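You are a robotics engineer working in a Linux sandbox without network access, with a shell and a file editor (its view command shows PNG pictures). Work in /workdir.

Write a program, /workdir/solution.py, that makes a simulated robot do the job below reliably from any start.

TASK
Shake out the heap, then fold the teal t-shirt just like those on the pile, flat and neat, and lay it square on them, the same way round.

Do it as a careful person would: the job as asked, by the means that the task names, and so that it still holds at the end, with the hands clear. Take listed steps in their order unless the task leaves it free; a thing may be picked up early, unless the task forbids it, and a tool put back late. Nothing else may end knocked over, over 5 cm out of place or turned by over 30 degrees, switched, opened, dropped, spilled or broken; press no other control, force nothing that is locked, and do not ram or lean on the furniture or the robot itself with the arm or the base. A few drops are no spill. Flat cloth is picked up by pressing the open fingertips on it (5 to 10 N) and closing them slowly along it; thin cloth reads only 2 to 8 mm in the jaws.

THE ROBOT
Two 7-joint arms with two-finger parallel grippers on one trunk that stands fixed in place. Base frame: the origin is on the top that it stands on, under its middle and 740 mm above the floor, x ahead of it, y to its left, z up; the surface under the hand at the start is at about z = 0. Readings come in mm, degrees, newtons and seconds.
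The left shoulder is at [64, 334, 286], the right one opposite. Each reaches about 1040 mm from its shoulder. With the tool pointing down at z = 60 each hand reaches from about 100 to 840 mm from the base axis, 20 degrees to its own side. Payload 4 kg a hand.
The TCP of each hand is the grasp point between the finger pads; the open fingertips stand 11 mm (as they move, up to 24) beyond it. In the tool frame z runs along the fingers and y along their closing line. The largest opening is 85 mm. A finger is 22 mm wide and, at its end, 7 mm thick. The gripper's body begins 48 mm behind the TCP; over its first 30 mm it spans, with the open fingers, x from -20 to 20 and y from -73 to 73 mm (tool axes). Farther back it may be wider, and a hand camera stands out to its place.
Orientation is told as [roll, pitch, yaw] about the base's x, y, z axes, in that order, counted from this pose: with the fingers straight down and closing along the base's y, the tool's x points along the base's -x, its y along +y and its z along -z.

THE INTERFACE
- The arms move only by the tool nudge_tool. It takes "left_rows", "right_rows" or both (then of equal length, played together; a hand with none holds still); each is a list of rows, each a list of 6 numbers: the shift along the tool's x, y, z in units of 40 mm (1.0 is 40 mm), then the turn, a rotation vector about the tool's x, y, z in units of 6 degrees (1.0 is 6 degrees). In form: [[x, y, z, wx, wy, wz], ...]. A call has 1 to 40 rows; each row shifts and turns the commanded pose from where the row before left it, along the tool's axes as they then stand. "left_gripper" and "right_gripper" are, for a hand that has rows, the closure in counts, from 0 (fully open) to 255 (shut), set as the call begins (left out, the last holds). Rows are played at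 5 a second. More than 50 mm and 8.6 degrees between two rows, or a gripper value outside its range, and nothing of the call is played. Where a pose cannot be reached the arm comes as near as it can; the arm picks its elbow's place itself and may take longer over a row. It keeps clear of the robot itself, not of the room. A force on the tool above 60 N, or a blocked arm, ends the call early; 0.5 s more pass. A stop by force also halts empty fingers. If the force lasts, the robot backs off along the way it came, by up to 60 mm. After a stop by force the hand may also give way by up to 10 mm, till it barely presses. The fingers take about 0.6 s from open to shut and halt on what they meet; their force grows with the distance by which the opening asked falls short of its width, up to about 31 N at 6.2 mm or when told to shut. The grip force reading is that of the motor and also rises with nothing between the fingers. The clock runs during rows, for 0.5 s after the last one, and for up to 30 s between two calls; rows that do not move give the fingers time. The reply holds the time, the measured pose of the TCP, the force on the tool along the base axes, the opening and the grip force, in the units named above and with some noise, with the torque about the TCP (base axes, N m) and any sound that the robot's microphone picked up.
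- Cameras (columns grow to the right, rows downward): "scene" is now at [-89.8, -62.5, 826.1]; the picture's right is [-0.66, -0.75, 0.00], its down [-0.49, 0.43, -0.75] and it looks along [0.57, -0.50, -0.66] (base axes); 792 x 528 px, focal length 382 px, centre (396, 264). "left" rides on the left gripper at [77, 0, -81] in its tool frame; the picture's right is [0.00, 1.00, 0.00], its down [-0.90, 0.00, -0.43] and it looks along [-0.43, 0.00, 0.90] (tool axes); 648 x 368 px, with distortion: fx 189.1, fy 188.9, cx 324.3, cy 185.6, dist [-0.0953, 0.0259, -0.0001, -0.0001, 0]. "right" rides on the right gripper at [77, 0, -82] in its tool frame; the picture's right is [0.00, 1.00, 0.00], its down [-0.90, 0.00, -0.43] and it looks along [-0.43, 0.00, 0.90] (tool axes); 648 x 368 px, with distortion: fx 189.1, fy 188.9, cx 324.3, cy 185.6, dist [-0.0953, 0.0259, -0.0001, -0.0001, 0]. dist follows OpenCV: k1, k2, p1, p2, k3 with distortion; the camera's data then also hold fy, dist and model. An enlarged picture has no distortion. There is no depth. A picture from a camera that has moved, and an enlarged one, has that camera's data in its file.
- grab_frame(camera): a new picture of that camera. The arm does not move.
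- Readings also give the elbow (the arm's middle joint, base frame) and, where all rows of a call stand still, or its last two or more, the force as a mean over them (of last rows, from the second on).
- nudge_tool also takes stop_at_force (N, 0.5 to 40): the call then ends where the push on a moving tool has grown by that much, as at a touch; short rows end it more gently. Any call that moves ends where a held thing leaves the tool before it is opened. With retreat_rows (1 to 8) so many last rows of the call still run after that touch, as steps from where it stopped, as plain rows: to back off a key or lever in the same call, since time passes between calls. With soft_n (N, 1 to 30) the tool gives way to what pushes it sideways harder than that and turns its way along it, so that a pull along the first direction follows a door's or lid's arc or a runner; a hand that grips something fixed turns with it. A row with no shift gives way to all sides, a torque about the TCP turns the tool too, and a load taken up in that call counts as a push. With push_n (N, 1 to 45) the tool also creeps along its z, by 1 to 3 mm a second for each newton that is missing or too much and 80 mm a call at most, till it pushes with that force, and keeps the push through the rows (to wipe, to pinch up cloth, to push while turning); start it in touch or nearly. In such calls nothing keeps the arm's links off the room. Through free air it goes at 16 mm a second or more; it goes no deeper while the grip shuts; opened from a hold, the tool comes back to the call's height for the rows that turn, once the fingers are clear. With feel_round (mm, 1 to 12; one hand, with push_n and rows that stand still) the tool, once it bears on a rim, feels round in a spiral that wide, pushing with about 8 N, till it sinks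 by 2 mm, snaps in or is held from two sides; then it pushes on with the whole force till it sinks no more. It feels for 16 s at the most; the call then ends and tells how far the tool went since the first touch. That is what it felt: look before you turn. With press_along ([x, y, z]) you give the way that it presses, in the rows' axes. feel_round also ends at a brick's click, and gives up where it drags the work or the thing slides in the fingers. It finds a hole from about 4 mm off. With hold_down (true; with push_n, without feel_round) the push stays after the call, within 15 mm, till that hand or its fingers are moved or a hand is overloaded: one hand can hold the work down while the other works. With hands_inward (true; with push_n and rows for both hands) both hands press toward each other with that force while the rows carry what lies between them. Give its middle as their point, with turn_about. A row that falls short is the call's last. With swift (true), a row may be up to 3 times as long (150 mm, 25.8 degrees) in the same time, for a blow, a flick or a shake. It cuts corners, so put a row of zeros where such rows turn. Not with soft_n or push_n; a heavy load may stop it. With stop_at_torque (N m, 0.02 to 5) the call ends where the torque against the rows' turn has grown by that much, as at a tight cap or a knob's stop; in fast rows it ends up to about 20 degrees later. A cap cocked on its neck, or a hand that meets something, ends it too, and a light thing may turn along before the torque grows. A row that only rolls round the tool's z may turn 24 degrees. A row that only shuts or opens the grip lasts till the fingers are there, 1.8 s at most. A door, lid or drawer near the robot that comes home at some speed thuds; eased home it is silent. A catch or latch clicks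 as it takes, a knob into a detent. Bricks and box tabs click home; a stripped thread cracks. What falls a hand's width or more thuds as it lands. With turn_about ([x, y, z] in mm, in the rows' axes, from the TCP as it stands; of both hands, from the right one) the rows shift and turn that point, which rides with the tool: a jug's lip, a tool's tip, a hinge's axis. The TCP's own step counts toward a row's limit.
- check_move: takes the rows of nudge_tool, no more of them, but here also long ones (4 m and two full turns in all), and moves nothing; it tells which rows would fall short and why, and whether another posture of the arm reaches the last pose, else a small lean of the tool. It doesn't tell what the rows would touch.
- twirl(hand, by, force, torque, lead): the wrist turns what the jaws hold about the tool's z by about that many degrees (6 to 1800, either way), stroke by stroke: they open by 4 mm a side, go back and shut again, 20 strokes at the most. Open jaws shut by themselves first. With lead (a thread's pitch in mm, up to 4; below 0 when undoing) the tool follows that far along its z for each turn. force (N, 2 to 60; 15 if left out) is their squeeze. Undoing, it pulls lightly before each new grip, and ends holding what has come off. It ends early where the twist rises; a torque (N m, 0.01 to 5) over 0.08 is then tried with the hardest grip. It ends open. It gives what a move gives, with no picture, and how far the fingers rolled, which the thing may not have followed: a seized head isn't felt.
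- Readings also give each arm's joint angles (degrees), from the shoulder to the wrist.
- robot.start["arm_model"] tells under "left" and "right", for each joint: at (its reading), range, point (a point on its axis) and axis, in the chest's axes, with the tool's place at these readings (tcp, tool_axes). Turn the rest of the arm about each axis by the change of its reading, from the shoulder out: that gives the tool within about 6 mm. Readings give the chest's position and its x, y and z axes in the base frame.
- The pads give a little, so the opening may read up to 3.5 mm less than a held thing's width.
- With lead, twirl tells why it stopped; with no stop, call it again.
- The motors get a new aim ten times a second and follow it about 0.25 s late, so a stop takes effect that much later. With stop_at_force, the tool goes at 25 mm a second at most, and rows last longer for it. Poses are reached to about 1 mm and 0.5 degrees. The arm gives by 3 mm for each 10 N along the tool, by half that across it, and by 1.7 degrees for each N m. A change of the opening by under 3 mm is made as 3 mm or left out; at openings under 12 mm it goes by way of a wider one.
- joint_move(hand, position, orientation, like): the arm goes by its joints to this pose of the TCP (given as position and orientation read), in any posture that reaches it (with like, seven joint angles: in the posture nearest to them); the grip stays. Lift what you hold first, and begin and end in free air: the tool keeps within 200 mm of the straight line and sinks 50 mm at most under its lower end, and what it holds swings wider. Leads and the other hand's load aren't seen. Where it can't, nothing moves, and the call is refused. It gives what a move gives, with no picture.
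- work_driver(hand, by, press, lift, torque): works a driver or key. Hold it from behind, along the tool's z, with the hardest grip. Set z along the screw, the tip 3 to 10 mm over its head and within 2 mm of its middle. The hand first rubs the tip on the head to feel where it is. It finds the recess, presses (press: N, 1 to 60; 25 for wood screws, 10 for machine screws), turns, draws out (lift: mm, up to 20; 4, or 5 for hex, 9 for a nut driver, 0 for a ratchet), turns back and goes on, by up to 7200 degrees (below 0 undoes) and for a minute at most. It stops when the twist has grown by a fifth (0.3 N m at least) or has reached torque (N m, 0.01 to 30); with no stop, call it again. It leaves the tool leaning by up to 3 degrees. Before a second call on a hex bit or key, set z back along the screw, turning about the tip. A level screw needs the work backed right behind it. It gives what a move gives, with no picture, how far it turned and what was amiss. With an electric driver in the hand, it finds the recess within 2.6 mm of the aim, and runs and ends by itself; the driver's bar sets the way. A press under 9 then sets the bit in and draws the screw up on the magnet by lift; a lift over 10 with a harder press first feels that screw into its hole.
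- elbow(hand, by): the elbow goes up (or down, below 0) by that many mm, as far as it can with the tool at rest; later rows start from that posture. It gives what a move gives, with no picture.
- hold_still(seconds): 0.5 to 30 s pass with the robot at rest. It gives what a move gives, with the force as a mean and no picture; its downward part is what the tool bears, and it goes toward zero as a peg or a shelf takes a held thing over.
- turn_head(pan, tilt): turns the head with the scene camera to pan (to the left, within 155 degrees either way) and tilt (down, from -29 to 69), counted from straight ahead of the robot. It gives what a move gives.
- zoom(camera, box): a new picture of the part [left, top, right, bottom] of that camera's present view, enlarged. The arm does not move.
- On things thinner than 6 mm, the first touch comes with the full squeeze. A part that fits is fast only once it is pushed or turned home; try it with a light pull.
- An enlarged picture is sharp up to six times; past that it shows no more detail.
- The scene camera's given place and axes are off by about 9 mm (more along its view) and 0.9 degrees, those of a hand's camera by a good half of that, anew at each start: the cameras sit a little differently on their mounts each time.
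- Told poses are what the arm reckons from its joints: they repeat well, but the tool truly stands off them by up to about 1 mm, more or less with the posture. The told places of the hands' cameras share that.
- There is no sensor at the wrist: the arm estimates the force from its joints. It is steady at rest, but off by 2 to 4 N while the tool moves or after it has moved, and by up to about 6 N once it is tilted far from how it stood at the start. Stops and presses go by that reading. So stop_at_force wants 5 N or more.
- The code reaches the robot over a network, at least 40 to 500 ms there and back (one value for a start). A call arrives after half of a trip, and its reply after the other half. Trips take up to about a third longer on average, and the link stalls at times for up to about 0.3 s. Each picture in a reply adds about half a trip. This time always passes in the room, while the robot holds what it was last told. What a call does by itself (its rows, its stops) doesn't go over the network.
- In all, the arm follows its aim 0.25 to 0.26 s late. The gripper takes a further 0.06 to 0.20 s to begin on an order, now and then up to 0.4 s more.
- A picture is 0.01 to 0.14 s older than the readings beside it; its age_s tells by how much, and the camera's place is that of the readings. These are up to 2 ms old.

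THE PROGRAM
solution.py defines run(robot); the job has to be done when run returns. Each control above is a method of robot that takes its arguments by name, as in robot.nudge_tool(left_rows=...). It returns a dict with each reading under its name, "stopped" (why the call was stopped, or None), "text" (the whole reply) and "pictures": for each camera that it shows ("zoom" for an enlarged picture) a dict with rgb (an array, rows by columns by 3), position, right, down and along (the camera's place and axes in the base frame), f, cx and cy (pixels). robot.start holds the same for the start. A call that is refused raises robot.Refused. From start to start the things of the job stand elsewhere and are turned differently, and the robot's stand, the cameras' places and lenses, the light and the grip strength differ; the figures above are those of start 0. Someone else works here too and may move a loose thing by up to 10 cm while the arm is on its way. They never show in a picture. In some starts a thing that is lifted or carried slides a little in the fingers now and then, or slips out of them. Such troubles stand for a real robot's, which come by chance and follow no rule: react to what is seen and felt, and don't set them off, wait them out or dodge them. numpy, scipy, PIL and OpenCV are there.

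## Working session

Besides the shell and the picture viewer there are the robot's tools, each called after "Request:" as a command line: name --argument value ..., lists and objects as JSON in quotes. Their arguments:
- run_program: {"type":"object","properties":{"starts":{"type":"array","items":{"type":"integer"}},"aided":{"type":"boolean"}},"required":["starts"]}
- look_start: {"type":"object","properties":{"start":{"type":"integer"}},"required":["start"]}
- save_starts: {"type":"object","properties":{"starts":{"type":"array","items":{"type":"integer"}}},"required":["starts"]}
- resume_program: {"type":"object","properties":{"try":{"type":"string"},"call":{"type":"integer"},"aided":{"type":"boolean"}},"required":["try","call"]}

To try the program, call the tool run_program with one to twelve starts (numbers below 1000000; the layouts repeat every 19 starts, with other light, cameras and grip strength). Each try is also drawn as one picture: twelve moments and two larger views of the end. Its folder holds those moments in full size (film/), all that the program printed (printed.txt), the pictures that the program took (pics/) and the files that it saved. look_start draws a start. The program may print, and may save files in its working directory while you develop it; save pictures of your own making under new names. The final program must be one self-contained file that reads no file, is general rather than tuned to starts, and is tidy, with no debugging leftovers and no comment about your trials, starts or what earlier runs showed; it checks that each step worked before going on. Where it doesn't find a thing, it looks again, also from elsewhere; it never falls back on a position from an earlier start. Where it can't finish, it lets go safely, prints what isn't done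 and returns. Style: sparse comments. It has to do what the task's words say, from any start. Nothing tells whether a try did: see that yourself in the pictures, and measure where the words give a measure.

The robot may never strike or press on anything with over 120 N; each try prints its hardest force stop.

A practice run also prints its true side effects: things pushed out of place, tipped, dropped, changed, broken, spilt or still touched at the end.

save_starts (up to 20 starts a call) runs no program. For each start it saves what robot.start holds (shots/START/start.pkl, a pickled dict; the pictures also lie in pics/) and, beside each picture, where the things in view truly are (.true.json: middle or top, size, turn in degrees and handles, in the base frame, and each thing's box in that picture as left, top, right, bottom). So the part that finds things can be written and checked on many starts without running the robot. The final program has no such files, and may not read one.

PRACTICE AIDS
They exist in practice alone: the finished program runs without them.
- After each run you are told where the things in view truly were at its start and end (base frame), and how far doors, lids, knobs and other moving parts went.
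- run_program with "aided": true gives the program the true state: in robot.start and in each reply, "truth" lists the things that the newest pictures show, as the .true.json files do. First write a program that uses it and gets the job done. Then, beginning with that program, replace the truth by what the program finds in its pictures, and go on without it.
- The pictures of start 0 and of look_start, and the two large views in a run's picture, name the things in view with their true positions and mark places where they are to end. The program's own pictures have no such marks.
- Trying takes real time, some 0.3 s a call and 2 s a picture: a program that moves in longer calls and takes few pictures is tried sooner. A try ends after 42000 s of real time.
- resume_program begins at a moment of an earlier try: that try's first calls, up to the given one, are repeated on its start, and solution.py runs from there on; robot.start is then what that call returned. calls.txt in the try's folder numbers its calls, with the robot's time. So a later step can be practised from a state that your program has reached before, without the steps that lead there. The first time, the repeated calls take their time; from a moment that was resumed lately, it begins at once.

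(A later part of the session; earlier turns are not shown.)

```bash
cd /workdir; cat src/a_kin.py src/b_plan.py
```

```text
import contextlib
import itertools
import time
import math

import cv2
import numpy as np
from scipy import ndimage, optimize
from scipy.spatial.transform import Rotation

HANDS = ("left", "right")
OTHER = {"left": "right", "right": "left"}
UP = np.array([0.0, 0.0, 1.0])
TOOL_DOWN = np.diag([-1.0, 1.0, -1.0])
POST = np.array([[0.0, 0.0, 0.0], [-160.0, 0.0, 760.0]])
HEAD = np.array([-160.0, 0.0, 830.0])
POST_FOOT = np.array([[-65.0, 0.0], [50.0, 0.0]])


class Failed(Exception):
    """The job cannot go on."""


class Lost(Failed):
    """What was looked for is nowhere to be seen."""


class Spoilt(Exception):
    """The shirt has to be spread out anew."""


def norm(v):
    v = np.asarray(v)
    return np.sqrt(np.einsum("...i,...i->...", v, v))


def cross(a, b):
    return a[..., [1, 2, 0]] * b[..., [2, 0, 1]] - a[..., [2, 0, 1]] * b[..., [1, 2, 0]]


def dot(a, b):
    return (a * b).sum(-1)


def excess(value, scale):
    return (np.maximum(value, 0) / scale) ** 2


def unit(v):
    v = np.asarray(v, float)
    return v / np.maximum(norm(v), 1e-9)[..., None]


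def heading(a):
    return np.stack([np.cos(a), np.sin(a)], -1)


def bearing(v):
    return np.arctan2(v[..., 1], v[..., 0])


def left_of(v):
    return np.stack([-v[..., 1], v[..., 0]], -1)


def wrap(a):
    return (a + np.pi) % (2 * np.pi) - np.pi


def at(xy, z):
    xy = np.asarray(xy, float)[..., :2]
    return np.concatenate([xy, np.broadcast_to(z, xy.shape[:-1])[..., None]], -1)


def spin(axis, a):
    a = np.asarray(a, float)
    i, j = (axis + 1) % 3, (axis + 2) % 3
    R = np.zeros(a.shape + (3, 3))
    R[..., axis, axis] = 1
    R[..., i, i] = R[..., j, j] = np.cos(a)
    R[..., j, i] = np.sin(a)
    R[..., i, j] = -R[..., j, i]
    return R


def attitude(a):
    """Tool axes from (yaw, lean about the closing line, lean across it)."""
    a = np.asarray(a, float)
    return spin(2, a[..., 0]) @ spin(1, a[..., 1]) @ spin(0, a[..., 2]) @ TOOL_DOWN


def attitude_of(R):
    M = R @ TOOL_DOWN
    a = np.array([math.atan2(M[1, 0], M[0, 0]), -math.asin(np.clip(M[2, 0], -1, 1)), math.atan2(M[2, 1], M[2, 2])])
    return a


def rotvec(R):
    return Rotation.from_matrix(R.reshape(-1, 3, 3)).as_rotvec().reshape(R.shape[:-2] + (3,))


def rotmat(w):
    return Rotation.from_rotvec(w.reshape(-1, 3)).as_matrix().reshape(w.shape[:-1] + (3, 3))


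def segment_distance(p, a, b):
    p, b = p - a, b - a
    t = np.clip(np.einsum("...i,...i->...", p, b) / np.maximum(dot(b, b), 1e-9), 0, 1)
    return norm(p - t[..., None] * b)


class Arm:
    """Kinematics of one arm; every method takes batches."""

    LINK_BALLS = [(1, 3, 0.3, 55), (1, 3, 0.55, 50), (1, 3, 0.8, 55), (1, 3, 1.0, 72),
                  (3, 5, 0.35, 50), (3, 5, 0.7, 50), (3, 5, 1.0, 66)]
    TOOL_BALLS = [(0, 0, -230, 48), (0, 0, -165, 48), (55, 0, -160, 35), (0, 0, -105, 42), (77, 25, -88, 22),
                  (77, -25, -88, 22), (0, 42, -62, 24), (0, -42, -62, 24), (0, 0, -25, 20)]
    RADII = np.array([b[3] for b in LINK_BALLS + TOOL_BALLS], np.float32)

    def __init__(self, model, chest):
        R, t, points, axes = np.eye(3), np.zeros(3), [], []
        for p, a, q in zip(np.array(model["point"]) + chest, unit(model["axis"]), np.radians(model["at"])):
            points.append(R @ p + t)
            axes.append(R @ a)
            back = rotmat(-q * a)
            t, R = t + R @ (p - back @ p), R @ back
        self.points = np.array(points)
        self.axis = np.abs(axes).argmax(1)
        self.sign = np.sign(np.array(axes)[range(7), self.axis])
        self.tcp = R @ (np.array(model["tcp"]) + chest) + t
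        self.axes = np.round(R @ np.array(model["tool_axes"]).T)
        self.low, self.high = np.radians(model["range"]).T
        self.shoulder = np.r_[self.points[0, :2], self.points[1, 2]]
        self.upper, self.fore = np.diff(self.points[[1, 3, 5], 2])
        self.hand = self.tcp[2] - self.points[5, 2]

    def forward(self, q):
        """TCP, tool axes, and the joints' places and axes."""
        steps = np.diff(np.vstack([self.points, self.tcp]), axis=0)
        cos, sin = np.cos(q)[..., None], np.sin(self.sign * q)[..., None]
        frame = [np.broadcast_to(e, q.shape[:-1] + (3,)) for e in np.eye(3)]
        p = np.broadcast_to(self.points[0], q.shape[:-1] + (3,))
        joints, axes = [], []
        for k, axis in enumerate(self.axis):
            joints.append(p)
            axes.append(frame[axis] * self.sign[k])
            i, j, c, s = (axis + 1) % 3, (axis + 2) % 3, cos[..., k, :], sin[..., k, :]
            frame[i], frame[j] = c * frame[i] + s * frame[j], c * frame[j] - s * frame[i]
            p = p + sum(e * step for e, step in zip(frame, steps[k]) if abs(step) > 0.3)
        return p, np.stack(frame, -1) @ self.axes, np.stack(joints, -2), np.stack(axes, -2)

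    def inverse(self, p, R, swivel, flip=False, rounds=3):
        """Joint angles for a pose, with the third joint at swivel, and by how much they miss it."""
        goal = p - self.hand * R[..., 2] - self.shoulder
        swivel = np.broadcast_to(swivel, goal.shape[:-1])
        aim = goal
        for _ in range(rounds):
            bend = np.arccos(np.clip((norm(aim) ** 2 - self.upper ** 2 - self.fore ** 2) / (2 * self.upper * self.fore), -1, 1))
            a, b = self.fore * np.sin(bend) * np.cos(swivel), self.fore * np.sin(bend) * np.sin(swivel)
            r = np.sqrt(np.maximum(aim[..., 0] ** 2 + aim[..., 1] ** 2 - b * b, 0))
            lift = np.arctan2(r, aim[..., 2]) - np.arctan2(a, self.upper + self.fore * np.cos(bend))
            turn = wrap(bearing(aim) - np.arctan2(b, r))
            fore = spin(2, turn) @ spin(1, lift) @ spin(2, swivel) @ spin(1, bend)
            M = np.swapaxes(fore, -1, -2) @ R @ self.axes.T
            side = np.where((M[..., 0, 2] < 0) != flip, -1.0, 1.0)
            q = np.stack([turn, lift, swivel, bend, np.arctan2(side * M[..., 1, 2], side * M[..., 0, 2]),
                          side * np.arccos(np.clip(M[..., 2, 2], -1, 1)),
                          np.arctan2(side * M[..., 2, 1], -side * M[..., 2, 0])], -1) * self.sign
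            miss = p - self.forward(q)[0]
            aim = aim + miss
        return q, norm(miss)

    def follow(self, q, p, R):
        """The joints' way along poses (..., n, 3): the robot takes the least joint motion."""
        way = []
        for k in range(p.shape[-2]):
            here, frame, joints, axes = self.forward(q)
            turn = 0.5 * cross(np.swapaxes(frame, -1, -2), np.swapaxes(R[..., k, :, :], -1, -2)).sum(-2)
            e = np.concatenate([(p[..., k, :] - here) / 400, turn], -1)
            J = np.concatenate([cross(axes, here[..., None, :] - joints) / 400, axes], -1)
            step = J @ np.linalg.solve(np.swapaxes(J, -1, -2) @ J + 5e-4 * np.eye(6), e[..., None])
            q = q + np.clip(step[..., 0], -0.5, 0.5)
            way.append(q)
        way = np.stack(way, -2)
        return way, norm(self.forward(way)[0] - p)

    def balls(self, q):
        p, R, joints, _ = self.forward(q)
        links = [joints[..., a, :] * (1 - t) + joints[..., b, :] * t for a, b, t, _ in self.LINK_BALLS]
        tool = p[..., None, :] + np.array(self.TOOL_BALLS, float)[:, :3] @ np.swapaxes(R, -1, -2)
        return np.concatenate([np.stack(links, -2), tool], -2).astype(np.float32)

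    def slack(self, q):
        return np.degrees(np.minimum(q - self.low, self.high - q).min(-1))


def gap_between(a, b, radii_a=Arm.RADII, radii_b=Arm.RADII):
    square = dot(a, a)[..., :, None] + dot(b, b)[..., None, :] - 2 * a @ np.swapaxes(b, -1, -2)
    return (np.sqrt(np.abs(square)) - radii_a[:, None] - radii_b).min((-1, -2))


class Frame:
    """A place and a direction u on the table (or a batch of them); v runs to the left of u."""

    def __init__(self, origin, angle):
        self.origin, self.angle = np.asarray(origin, float), np.asarray(angle, float)

    def __getitem__(self, i):
        return Frame(self.origin[i], self.angle[i])

    def world(self, u, v):
        d = heading(self.angle)
        return self.origin + np.asarray(u)[..., None] * d + np.asarray(v)[..., None] * left_of(d)

    def local(self, xy):
        d, offset = heading(self.angle), xy[..., :2] - self.origin
        return np.stack([dot(offset, d), dot(offset, left_of(d))], -1)

    def moved(self, u=0.0, v=0.0, turn=0.0):
        return Frame(self.world(u, v), self.angle + turn)

    def key(self, u, v, z, *how):
        """A key that holds an edge which runs along v."""
        return Key(at(self.world(u, v), z), self.angle + np.pi / 2, *how)


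class Stack(Frame):
    """A folded shirt or a pile: the origin is the middle of the collar end, u points away from the fold."""

    def __init__(self, origin, angle, length, width, height):
        super().__init__(origin, angle)
        self.length, self.width, self.height = length, width, height
        self.middle, self.fold = self.world(-length / 2, 0), self.moved(-length)

    def distance(self, xy):
        d = np.abs(self.local(xy) + (self.length / 2, 0)) - (self.length / 2, self.width / 2)
        return norm(np.maximum(d, 0)) + np.minimum(d.max(-1), 0)


class Room:
    """The table top, the walls along it and the pile on it."""

    def __init__(self, middle, axes, half, walls):
        self.middle, self.axes, self.half, self.walls = middle, axes, half, walls
        self.pile = None

    def inside(self, xy):
        return (self.half - np.abs((xy[..., :2] - self.middle) @ self.axes.T)).min(-1)

    def from_wall(self, xy):
        d = np.full(xy.shape[:-1], 1e3)
        for normal, offset in self.walls:
            d = np.minimum(d, offset - xy[..., :2] @ normal)
        return d

    def from_pile(self, xy):
        return np.full(xy.shape[:-1], 1e3) if self.pile is None else self.pile.distance(xy)


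FINGER_TIP = 24.0
FINGER_HALF = 11.0
HAND_CAMERA, FREE_VIEW = np.array([77.0, 0.0, -81.0]), np.array([-0.14, 0.0, 0.99])
JOINT_WEIGHTS = np.array([1.5, 1.5, 1.0, 1.0, 0.6, 0.6, 0.5])
TUCKED = np.radians([[0, 0, 135, 0, 50], [0, 0, 132, 0, 55], [0, 0, 30, 90, 100], [0, 0, 30, -90, 100]])
WALL_MARGINS = np.array([12, 20, 28, 35, 28, 20] + [15] * 10)
SHY_RADII = Arm.RADII + np.float32([16, 12, 6] + [0] * 13)
PINCH, SET_DOWN, LOOSE, FREE = (12, 35, 9), (20, 50, 30), (45, 85, 60), (150, 85, 60)


def finger_offset(R):
    """From the TCP to where the shut fingertips touch, which is near their lowest corner."""
    tilt = R[..., 2, :1]
    return FINGER_TIP * R[..., 2] - FINGER_HALF * np.abs(tilt) * UP - 8 * np.clip(tilt / 0.3, -1, 1) * R[..., 0] * (1, 1, 0)


class Key:
    """A point of the fingertips' way, with the heading of the edge that they hold.

    play bounds the hand's turn, lean and roll there in degrees; without it the hand goes over from the keys around.
    With a twist, the lean is counted from the lean of the pinch plus that many degrees.
    """

    def __init__(self, tip, yaw, play=None, speed=230.0, twist=np.nan):
        self.tip, self.yaw, self.play, self.speed, self.twist = np.asarray(tip, float), yaw, play, speed, twist


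class Stroke:
    """Fingertip points with their attitudes, the lean of the pinch, and the joints' way through them."""

    def __init__(self, keys, angles, lean, way, cost, fault):
        self.keys, self.angles, self.lean, self.way, self.cost, self.fault = keys, angles, lean, way, cost, fault
        self.tips = np.array([k.tip for k in keys])


def steps(counts):
    """Weights of the keys along a way with counts[i] even steps from key i to key i + 1."""
    s = np.concatenate([[0.0]] + [i + np.arange(1, n + 1) / n for i, n in enumerate(counts)])
    return np.maximum(1 - np.abs(s[:, None] - np.arange(len(counts) + 1)), 0)


def knot_weights(keys):
    """Share of each key with play in the attitude at every key, and those plays."""
    knots = [i for i, k in enumerate(keys) if k.play is not None]
    weights = np.array([np.interp(range(len(keys)), knots, e) for e in np.eye(len(knots))]).T
    return weights, np.radians([keys[i].play for i in knots]), knots


class Search:
    """A population of attitudes for one hand's keys."""

    SIZE, ELITE = 120, 10

    def __init__(self, planner, hand, keys, counts, partner, begin):
        self.planner, self.hand, self.keys, self.begin = planner, hand, keys, begin
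        self.tips, self.yaws = np.array([k.tip for k in keys]), np.unwrap([k.yaw for k in keys])
        self.steps = steps(counts)
        self.blend, self.play, knots = knot_weights(keys)
        self.best, rng = None, planner.rng
        guess = planner.easy_lean(hand, self.tips[knots], self.yaws[knots], partner if partner is None else partner[knots])
        self.twists = np.radians([keys[i].twist for i in knots])
        self.tied = ~np.isnan(self.twists)
        guess[0, 1] = np.r_[guess[0, 1], (guess[:, 1] - self.twists)[self.tied]].mean()
        guess[self.tied, 1] = 0
        spread = rng.uniform(0.05, 0.6, (self.SIZE, 1, 1))
        self.x = np.clip(guess / np.maximum(self.play, 1e-6), -1, 1) + spread * rng.normal(size=(self.SIZE,) + self.play.shape)
        self.swivel, self.flips = rng.normal(0, 0.45, self.SIZE), rng.random((self.SIZE, 2)) < (0.5, 0.12)
        self.noise = 0.22

    def advance(self, others):
        arm, rng = self.planner.arms[self.hand], self.planner.rng
        self.x = self.x.clip(-1, 1)
        offsets = self.x * self.play
        lean = offsets[:, :1, 1].copy()
        if self.begin:
            q, first, lean[:] = self.begin
            flipped = self.flips[:, 0] = abs(wrap(first[0] - self.yaws[0])) > np.pi / 2
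            offsets[:, 0] = wrap(first[0] - self.yaws[0] - np.pi * flipped), *first[1:] * (-1 if flipped else 1)
        offsets[:, self.tied, 1] += lean + self.twists[self.tied]
        sign = np.where(self.flips[:, :1], -1.0, 1.0)
        angles = self.blend @ offsets
        angles = np.stack([angles[..., 0] + self.yaws + np.pi * self.flips[:, :1], sign * angles[..., 1], sign * angles[..., 2]], -1)
        R = attitude(self.steps @ angles)
        p = self.steps @ self.tips - finger_offset(R)
        q, short = (np.tile(q, (self.SIZE, 1)), np.zeros(self.SIZE)) if self.begin else arm.inverse(p[:, 0], R[:, 0], self.swivel, self.flips[:, 1])
        way, miss = arm.follow(q, p, R)
        fault, tight = self.planner.judge(self.hand, way, miss, others)
        fault[:, 0] = 0 if self.begin else fault[:, 0] + np.maximum(short - 2, 0) / 4
        local = 6 * fault + 2 * (fault > 0) + tight + 0.2 * way[..., 2] ** 2 + 0.08 * way[..., 4] ** 2
        own = (self.x ** 2 * np.sqrt(self.play)).sum(-1) * 0.4
        cost = 0.5 * (local.max(-1) + local.mean(-1)) + own.mean(-1) + 0.05 * np.abs(np.diff(offsets, axis=1)).sum((-1, -2))
        order = np.argsort(cost)
        i = order[0]
        self.best = Stroke(self.keys, angles[i], lean[i, 0], way[i], cost[i], fault[i].max())
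        self.balls = arm.balls(way[i])
        share = self.steps @ self.blend
        near = local @ (share / share.sum(0)) + own + 0.1 * cost[:, None]
        pick = rng.choice(order[:self.ELITE], self.SIZE)
        pick[0] = i
        mixed = np.argsort(near, 0)[rng.integers(0, self.ELITE, near.shape), np.arange(near.shape[1])]
        parents = np.where(np.arange(self.SIZE)[:, None] % 2, mixed, pick[:, None])
        noise = self.noise * rng.uniform(0.2, 1.6, self.SIZE) * (np.arange(self.SIZE) > 0)
        self.x = self.x[parents, np.arange(near.shape[1])] + noise[:, None, None] * rng.normal(size=self.x.shape)
        self.swivel = self.swivel[pick] + noise * rng.normal(size=self.SIZE)
        self.flips = self.flips[pick] ^ (rng.random(self.flips.shape) < noise[:, None] * (0.8, 0.2))
        self.noise = max(0.85 * self.noise, 0.05)


class Plan(dict):
    """The strokes of the hands that take part."""

    @property
    def cost(self):
        return sum(s.cost for s in self.values())

    @property
    def fault(self):
        return max(s.fault for s in self.values())

    @property
    def size(self):
        return len(next(iter(self.values())).keys)

    def part(self, *ends):
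        return Plan({h: Stroke(s.keys[slice(*ends)], s.angles[slice(*ends)], s.lean, s.way, s.cost, s.fault) for h, s in self.items()})


class Planner:
    def __init__(self, start):
        chest = np.array(start["chest position"], float)
        self.arms = {h: Arm(start["arm_model"][h], chest) for h in HANDS}
        self.room = None
        self.rng = np.random.default_rng(0)

    def from_robot(self, xy):
        """Distance on the table from the robot's three feet."""
        bases = [norm(xy[..., :2] - arm.shoulder[:2]) - 50 for arm in self.arms.values()]
        return np.min(bases + [segment_distance(xy[..., :2], *POST_FOOT) - 36], 0)

    def clearance(self, hand, balls):
        r = Arm.RADII
        free = [(segment_distance(balls, *POST) - r - 40).min(-1), (norm(balls - HEAD) - r - 140).min(-1)]
        for h, arm in self.arms.items():
            d = balls - arm.shoulder.astype(np.float32)
            d[..., 2] = np.maximum(d[..., 2], 0)
            free.append((norm(d) - r - 70 - np.minimum(d[..., 2], 70) / 3.5)[..., 4 if h == hand else 0:].min(-1))
        free.append(gap_between(balls[..., 7:, :], balls[..., :3, :], r[7:], r[:3]))
        if self.room:
            floor = np.where(self.room.from_pile(balls) < r / 2, self.room.pile.height if self.room.pile else 0.0, 0.0)
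            above = np.maximum(balls[..., 2] - floor, -self.room.inside(balls)) - r
            free += [above[..., :-1].min(-1), (self.room.from_wall(balls) - r - WALL_MARGINS).min(-1)]
            if self.room.pile:
                tip = balls[..., -1, :] + 0.6 * (balls[..., -1, :] - balls[..., 10, :])
                free.append(3 * np.maximum(self.room.from_pile(tip) - 28, tip[..., 2] - self.room.pile.height))
        return np.min(free, 0)

    def judge(self, hand, way, miss, others=None):
        """Fault (0 where the arm can be) and discomfort along joint ways (..., n, 7)."""
        arm = self.arms[hand]
        balls = arm.balls(way)
        slack, free = arm.slack(way), self.clearance(hand, balls)
        if others is not None:
            gap = gap_between(balls, others, SHY_RADII, SHY_RADII)
            free = np.minimum(free, gap - np.where(np.arange(gap.shape[-1]) == 0, 13, 6))
        straight = np.degrees(np.abs(way[..., 3]))
        jump = np.degrees(np.abs(np.diff(way, axis=-2, prepend=way[..., :1, :])).max(-1))
        fault = (np.maximum(1.5 - slack, 0) + np.maximum(-free, 0) / 4 + np.maximum(miss - 15, 0) / 4
                 + np.maximum(14 - straight, 0) / 2 + np.maximum(jump - 45, 0) / 4)
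        return fault, np.minimum(excess(10 - slack, 10) + excess(25 - free, 25) + excess(32 - straight, 20), 4)

    def easy_lean(self, hand, tips, yaws, partner):
        """Turn, lean and roll that bring the wrist to where the arm is at ease."""
        offset = tips[:, :2] - self.arms[hand].shoulder[:2]
        r, height = norm(offset), tips[:, 2] + 334 - self.arms[hand].shoulder[2]
        lean = np.radians(np.arange(0, 91, 5))[:, None]
        fits = np.hypot(r - 334 * np.sin(lean), height - 334 * (1 - np.cos(lean))) < 670 + 40 * np.sin(lean)
        inward = np.where(fits.any(0), np.sin(lean[fits.argmax(0), 0]), 1) - np.maximum(310 - r, 0) / 334
        shift = -inward[:, None] * unit(offset)
        if partner is not None:
            apart = tips[:, :2] - partner[:, :2]
            shift = shift + unit(apart) * np.maximum(230 - norm(apart), 0)[:, None] / 668
        d = heading(yaws)
        return np.arcsin(np.stack([0 * r, dot(shift, d), -dot(shift, left_of(d))], -1).clip(-1, 1))

    def solve(self, goals, begin=None, still=None, rounds=5):
        """Attitudes for the keys of one or both hands. begin: their joints, attitudes and pinch leans now; still: balls to keep off."""
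        tips = {h: np.array([k.tip for k in keys]) for h, keys in goals.items()}
        turns = [np.abs(np.diff(np.unwrap([k.yaw for k in keys]))) * 170 for keys in goals.values()]
        counts = np.ceil(np.max([norm(np.diff(t, axis=0)) for t in tips.values()] + turns, 0) / 60).astype(int).clip(2)
        searches = {h: Search(self, h, keys, counts, tips.get(OTHER[h]), begin and begin[h]) for h, keys in goals.items()}
        for turn in range(4 * rounds):
            for h, search in searches.items():
                other = searches.get(OTHER[h])
                search.advance(other.balls if other and other.best else still)
            plan = Plan({h: s.best for h, s in searches.items()})
            if (turn >= rounds - 1 and plan.fault == 0) or (turn >= 2 and plan.fault > min(60 / turn, 250 / turn ** 2)):
                break
        return plan

    def foresee(self, plan, joints=None, still=None):
        """The fault of a plan in fine steps, begun at these joints or at its own."""
        ways = {}
        for h, s in plan.items():
            along = steps([8] * (len(s.keys) - 1))
            R = attitude(along @ s.angles)
            ways[h] = self.arms[h].follow(joints[h] if joints else s.way[0], along @ s.tips - finger_offset(R), R)
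        balls = {h: self.arms[h].balls(way) for h, (way, _) in ways.items()}
        return max(self.judge(h, *ways[h], balls.get(OTHER[h], still))[0][1:].max() for h in plan)

    def strain(self, goals):
        """A quick guess at how hard batches of keys are to reach."""
        total, lines = 0.0, []
        for h, keys in goals.items():
            along = steps([2] * (len(keys) - 1))
            blend, play, _ = knot_weights(keys)
            play = np.degrees(along @ blend @ play)
            tips = along @ np.stack(np.broadcast_arrays(*[k.tip for k in keys]), -2)
            yaws = np.stack(np.broadcast_arrays(*[k.yaw for k in keys]), -1) @ along.T
            xy, shoulder = tips[..., :2], self.arms[h].shoulder[:2]
            r, way = norm(xy - shoulder), bearing(xy - shoulder)
            give = np.hypot(play[:, 1] * np.cos(way - yaws), play[:, 2] * np.sin(way - yaws))
            post = np.stack([-0.21 * (tips[..., 2] + 300), 0 * r], -1)
            cost = (excess(np.hypot(r, tips[..., 2] + 48) - 670, 50 + 3.5 * give) + excess(310 - r, 50 + 2.5 * give)
                    + excess(140 - segment_distance(xy, post, 0 * post), 40 + give) + excess(130 - segment_distance(post, shoulder, xy), 110)
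                    + excess(190 - norm(xy - self.arms[OTHER[h]].shoulder[:2]), 70) + excess(110 - self.room.from_wall(xy), 50)
                    + excess(np.degrees(np.abs(np.unwrap(way))) - 165, 25))
            total = total + cost.max(-1)
            lines.append((xy, shoulder, xy - 150 * unit(xy - shoulder)))
        if len(lines) == 2:
            apart = np.minimum(*[segment_distance(a[0], b[1], b[2]) for a, b in (lines, lines[::-1])])
            crossed = np.all([dot(left_of(a[0] - a[1]), b[0] - a[1]) * dot(left_of(a[0] - a[1]), b[1] - a[1]) < 0 for a, b in (lines, lines[::-1])], 0)
            total = total + excess(170 - np.where(crossed, -apart, apart), 110).max(-1)
        return total

    def route(self, hand, q, goal, others, floor=150.0):
        """Postures that lead from joints q to goal through free air, or None."""
        arm, along, best = self.arms[hand], steps([12] * 3), None
        ends = arm.forward(np.stack([q, goal]))[0]
        vias = (q + np.array([[1], [2]]) / 3 * (goal - q))[None]
        for size, spread in ((1, 0.0), (60, 0.3), (200, 0.6), (80, 0.3), (80, 0.15), (80, 0.1), (80, 0.05)):
            vias = np.tile(vias, (size, 1, 1))
            spread = spread * self.rng.uniform(0.2, 1.2, (size, 1, 1))
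            if size > 100:
                vias[60:] = q + self.rng.uniform((-0.1, 0.8), (0.2, 1.1), (size - 60, 2))[..., None] * (goal - q)
                vias[60:, :, 1:6], spread[60:] = self.rng.choice(TUCKED, (size - 60, 1)), spread[60:] ** 2 / 6
            noise = self.rng.normal(size=(size, 1, 7)) + 0.6 * self.rng.normal(size=(size, 2, 7))
            vias = np.clip(vias + spread * noise, arm.low + 0.1, arm.high - 0.1)
            way = along @ np.concatenate([np.tile(q, (size, 1, 1)), vias, np.tile(goal, (size, 1, 1))], 1)
            fault, tight = (c[:, 2:-1].max(-1) for c in self.judge(hand, way, 0, others))
            p = arm.forward(way)[0]
            lowest = np.minimum(floor, np.min([e[2] + 0.7 * norm(p - e) for e in ends], 0) - 3)
            fault = fault + np.maximum(np.maximum(lowest - p[..., 2], p[..., 2] - 1200), 0).max(-1) / 4
            cost = 10 * fault + 3 * (fault > 0) + tight + 0.3 * norm(np.diff(way, axis=1)).sum(-1)
            i = cost.argmin()
            if best is None or cost[i] < best[0]:
                best = cost[i], fault[i], tight[i], way[i], p[i], vias[i:i + 1]
            _, fault, tight, way, p, vias = best
            if fault == 0 and tight < 1:
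                break
        if fault > 0.5:
            return None
        stops = [0]
        for j in range(2, len(way)):
            i = stops[-1]
            bowed = np.abs(way[i:j + 1] - np.linspace(way[i], way[j], j - i + 1)).max() > 0.02
            if bowed or segment_distance(p[i:j], p[i], p[j]).max() > 70 or p[i:j, 2].min() < min(p[i, 2], p[j, 2]) - 20:
                stops.append(j - 1)
        return way[stops[1:] + [-1]]

    def postures(self, hand, p, angles):
        """Joints for a batch of tool poses, with their balls and their cost."""
        arm = self.arms[hand]
        q, miss = arm.inverse(p, attitude(angles), self.rng.normal(0, 0.3, len(p)))
        fault, tight = self.judge(hand, q[:, None], 5 * miss[:, None])
        return q, arm.balls(q), (50 * (fault > 0) + fault + 2 * tight)[:, 0] + 0.3 * (q[:, 2] ** 2 + q[:, 4] ** 2) + excess(np.abs(q[:, 6]) - 2, 1)

    def aside(self, hand, q, others, sight=None, must=False):
        """A posture near q that keeps off the balls others and out of a sight (eye, points)."""
        n, arm = 500, self.arms[hand]
        p = at(arm.shoulder[:2] + heading(self.rng.uniform(-3, 3, n)) * self.rng.uniform(280, 480, (n, 1)), self.rng.uniform(230, 480, n))
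        options, balls, cost = self.postures(hand, p, self.rng.normal(0, (9, 0.15, 0.15), (n, 3)))
        if not must and arm.forward(q)[0][2] > 90:
            options, balls, cost = np.vstack([options, q]), np.vstack([balls, arm.balls(q)[None]]), np.r_[cost, 0]
        cost = cost + 0.5 * norm((options - q) * JOINT_WEIGHTS) + 3 * excess(60 - gap_between(balls[:, None], others).min(-1), 40)
        if sight:
            cost = cost + 30 * hidden(balls, Arm.RADII + 35, *sight)
        return options[cost.argmin()]

    def viewpoint(self, hand, q, points):
        """Cost and posture for a look from above at the points with the hand's camera, and the camera's place."""
        n, target = 700, points.mean(0)
        angles = self.rng.normal(0, (9, 0.17, 0.17), (n, 3))
        R = attitude(angles)
        ray, far = R @ FREE_VIEW, self.rng.uniform(520, 640, n)
        eye = target - far[:, None] * ray
        options, balls, cost = self.postures(hand, eye - R @ HAND_CAMERA, angles)
        fixed = fixed_balls(self.arms)
        across = (points - eye[:, None]) @ R
        cut = (np.abs(np.arctan2(-across[..., 0], across[..., 2]) - 0.14) > 0.46).mean(-1)
        covered = hidden(balls[:, :7], Arm.RADII[:7] + 20, eye, points) + hidden(fixed[:, :3], fixed[:, 3], eye, points) + cut
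        cost = cost + 30 * covered + (norm(ray[:, :2]) / 0.2) ** 2 + 0.3 * norm((options - q) * JOINT_WEIGHTS)
        i = cost.argmin()
        return cost[i], options[i], eye[i]


def fixed_balls(arms):
    """Balls (x, y, z, radius) that cover the post and the arms' bases."""
    balls = [np.r_[POST[0] + t * (POST[1] - POST[0]), 32] for t in np.linspace(0, 0.8, 18)]
    balls += [np.r_[x, 0, 10, 42] for x in (-55, -15, 25, 50)]
    return np.array(balls + [np.r_[arm.shoulder[:2], z, 58] for arm in arms.values() for z in np.linspace(0, 230, 7)])


def hidden(balls, radii, eye, points):
    """Share of the points that the balls hide from the eye."""
    d = segment_distance(balls[..., :, None, :], eye[..., None, None, :], points)
    return (d < radii[:, None]).any(-2).mean(-1)
```

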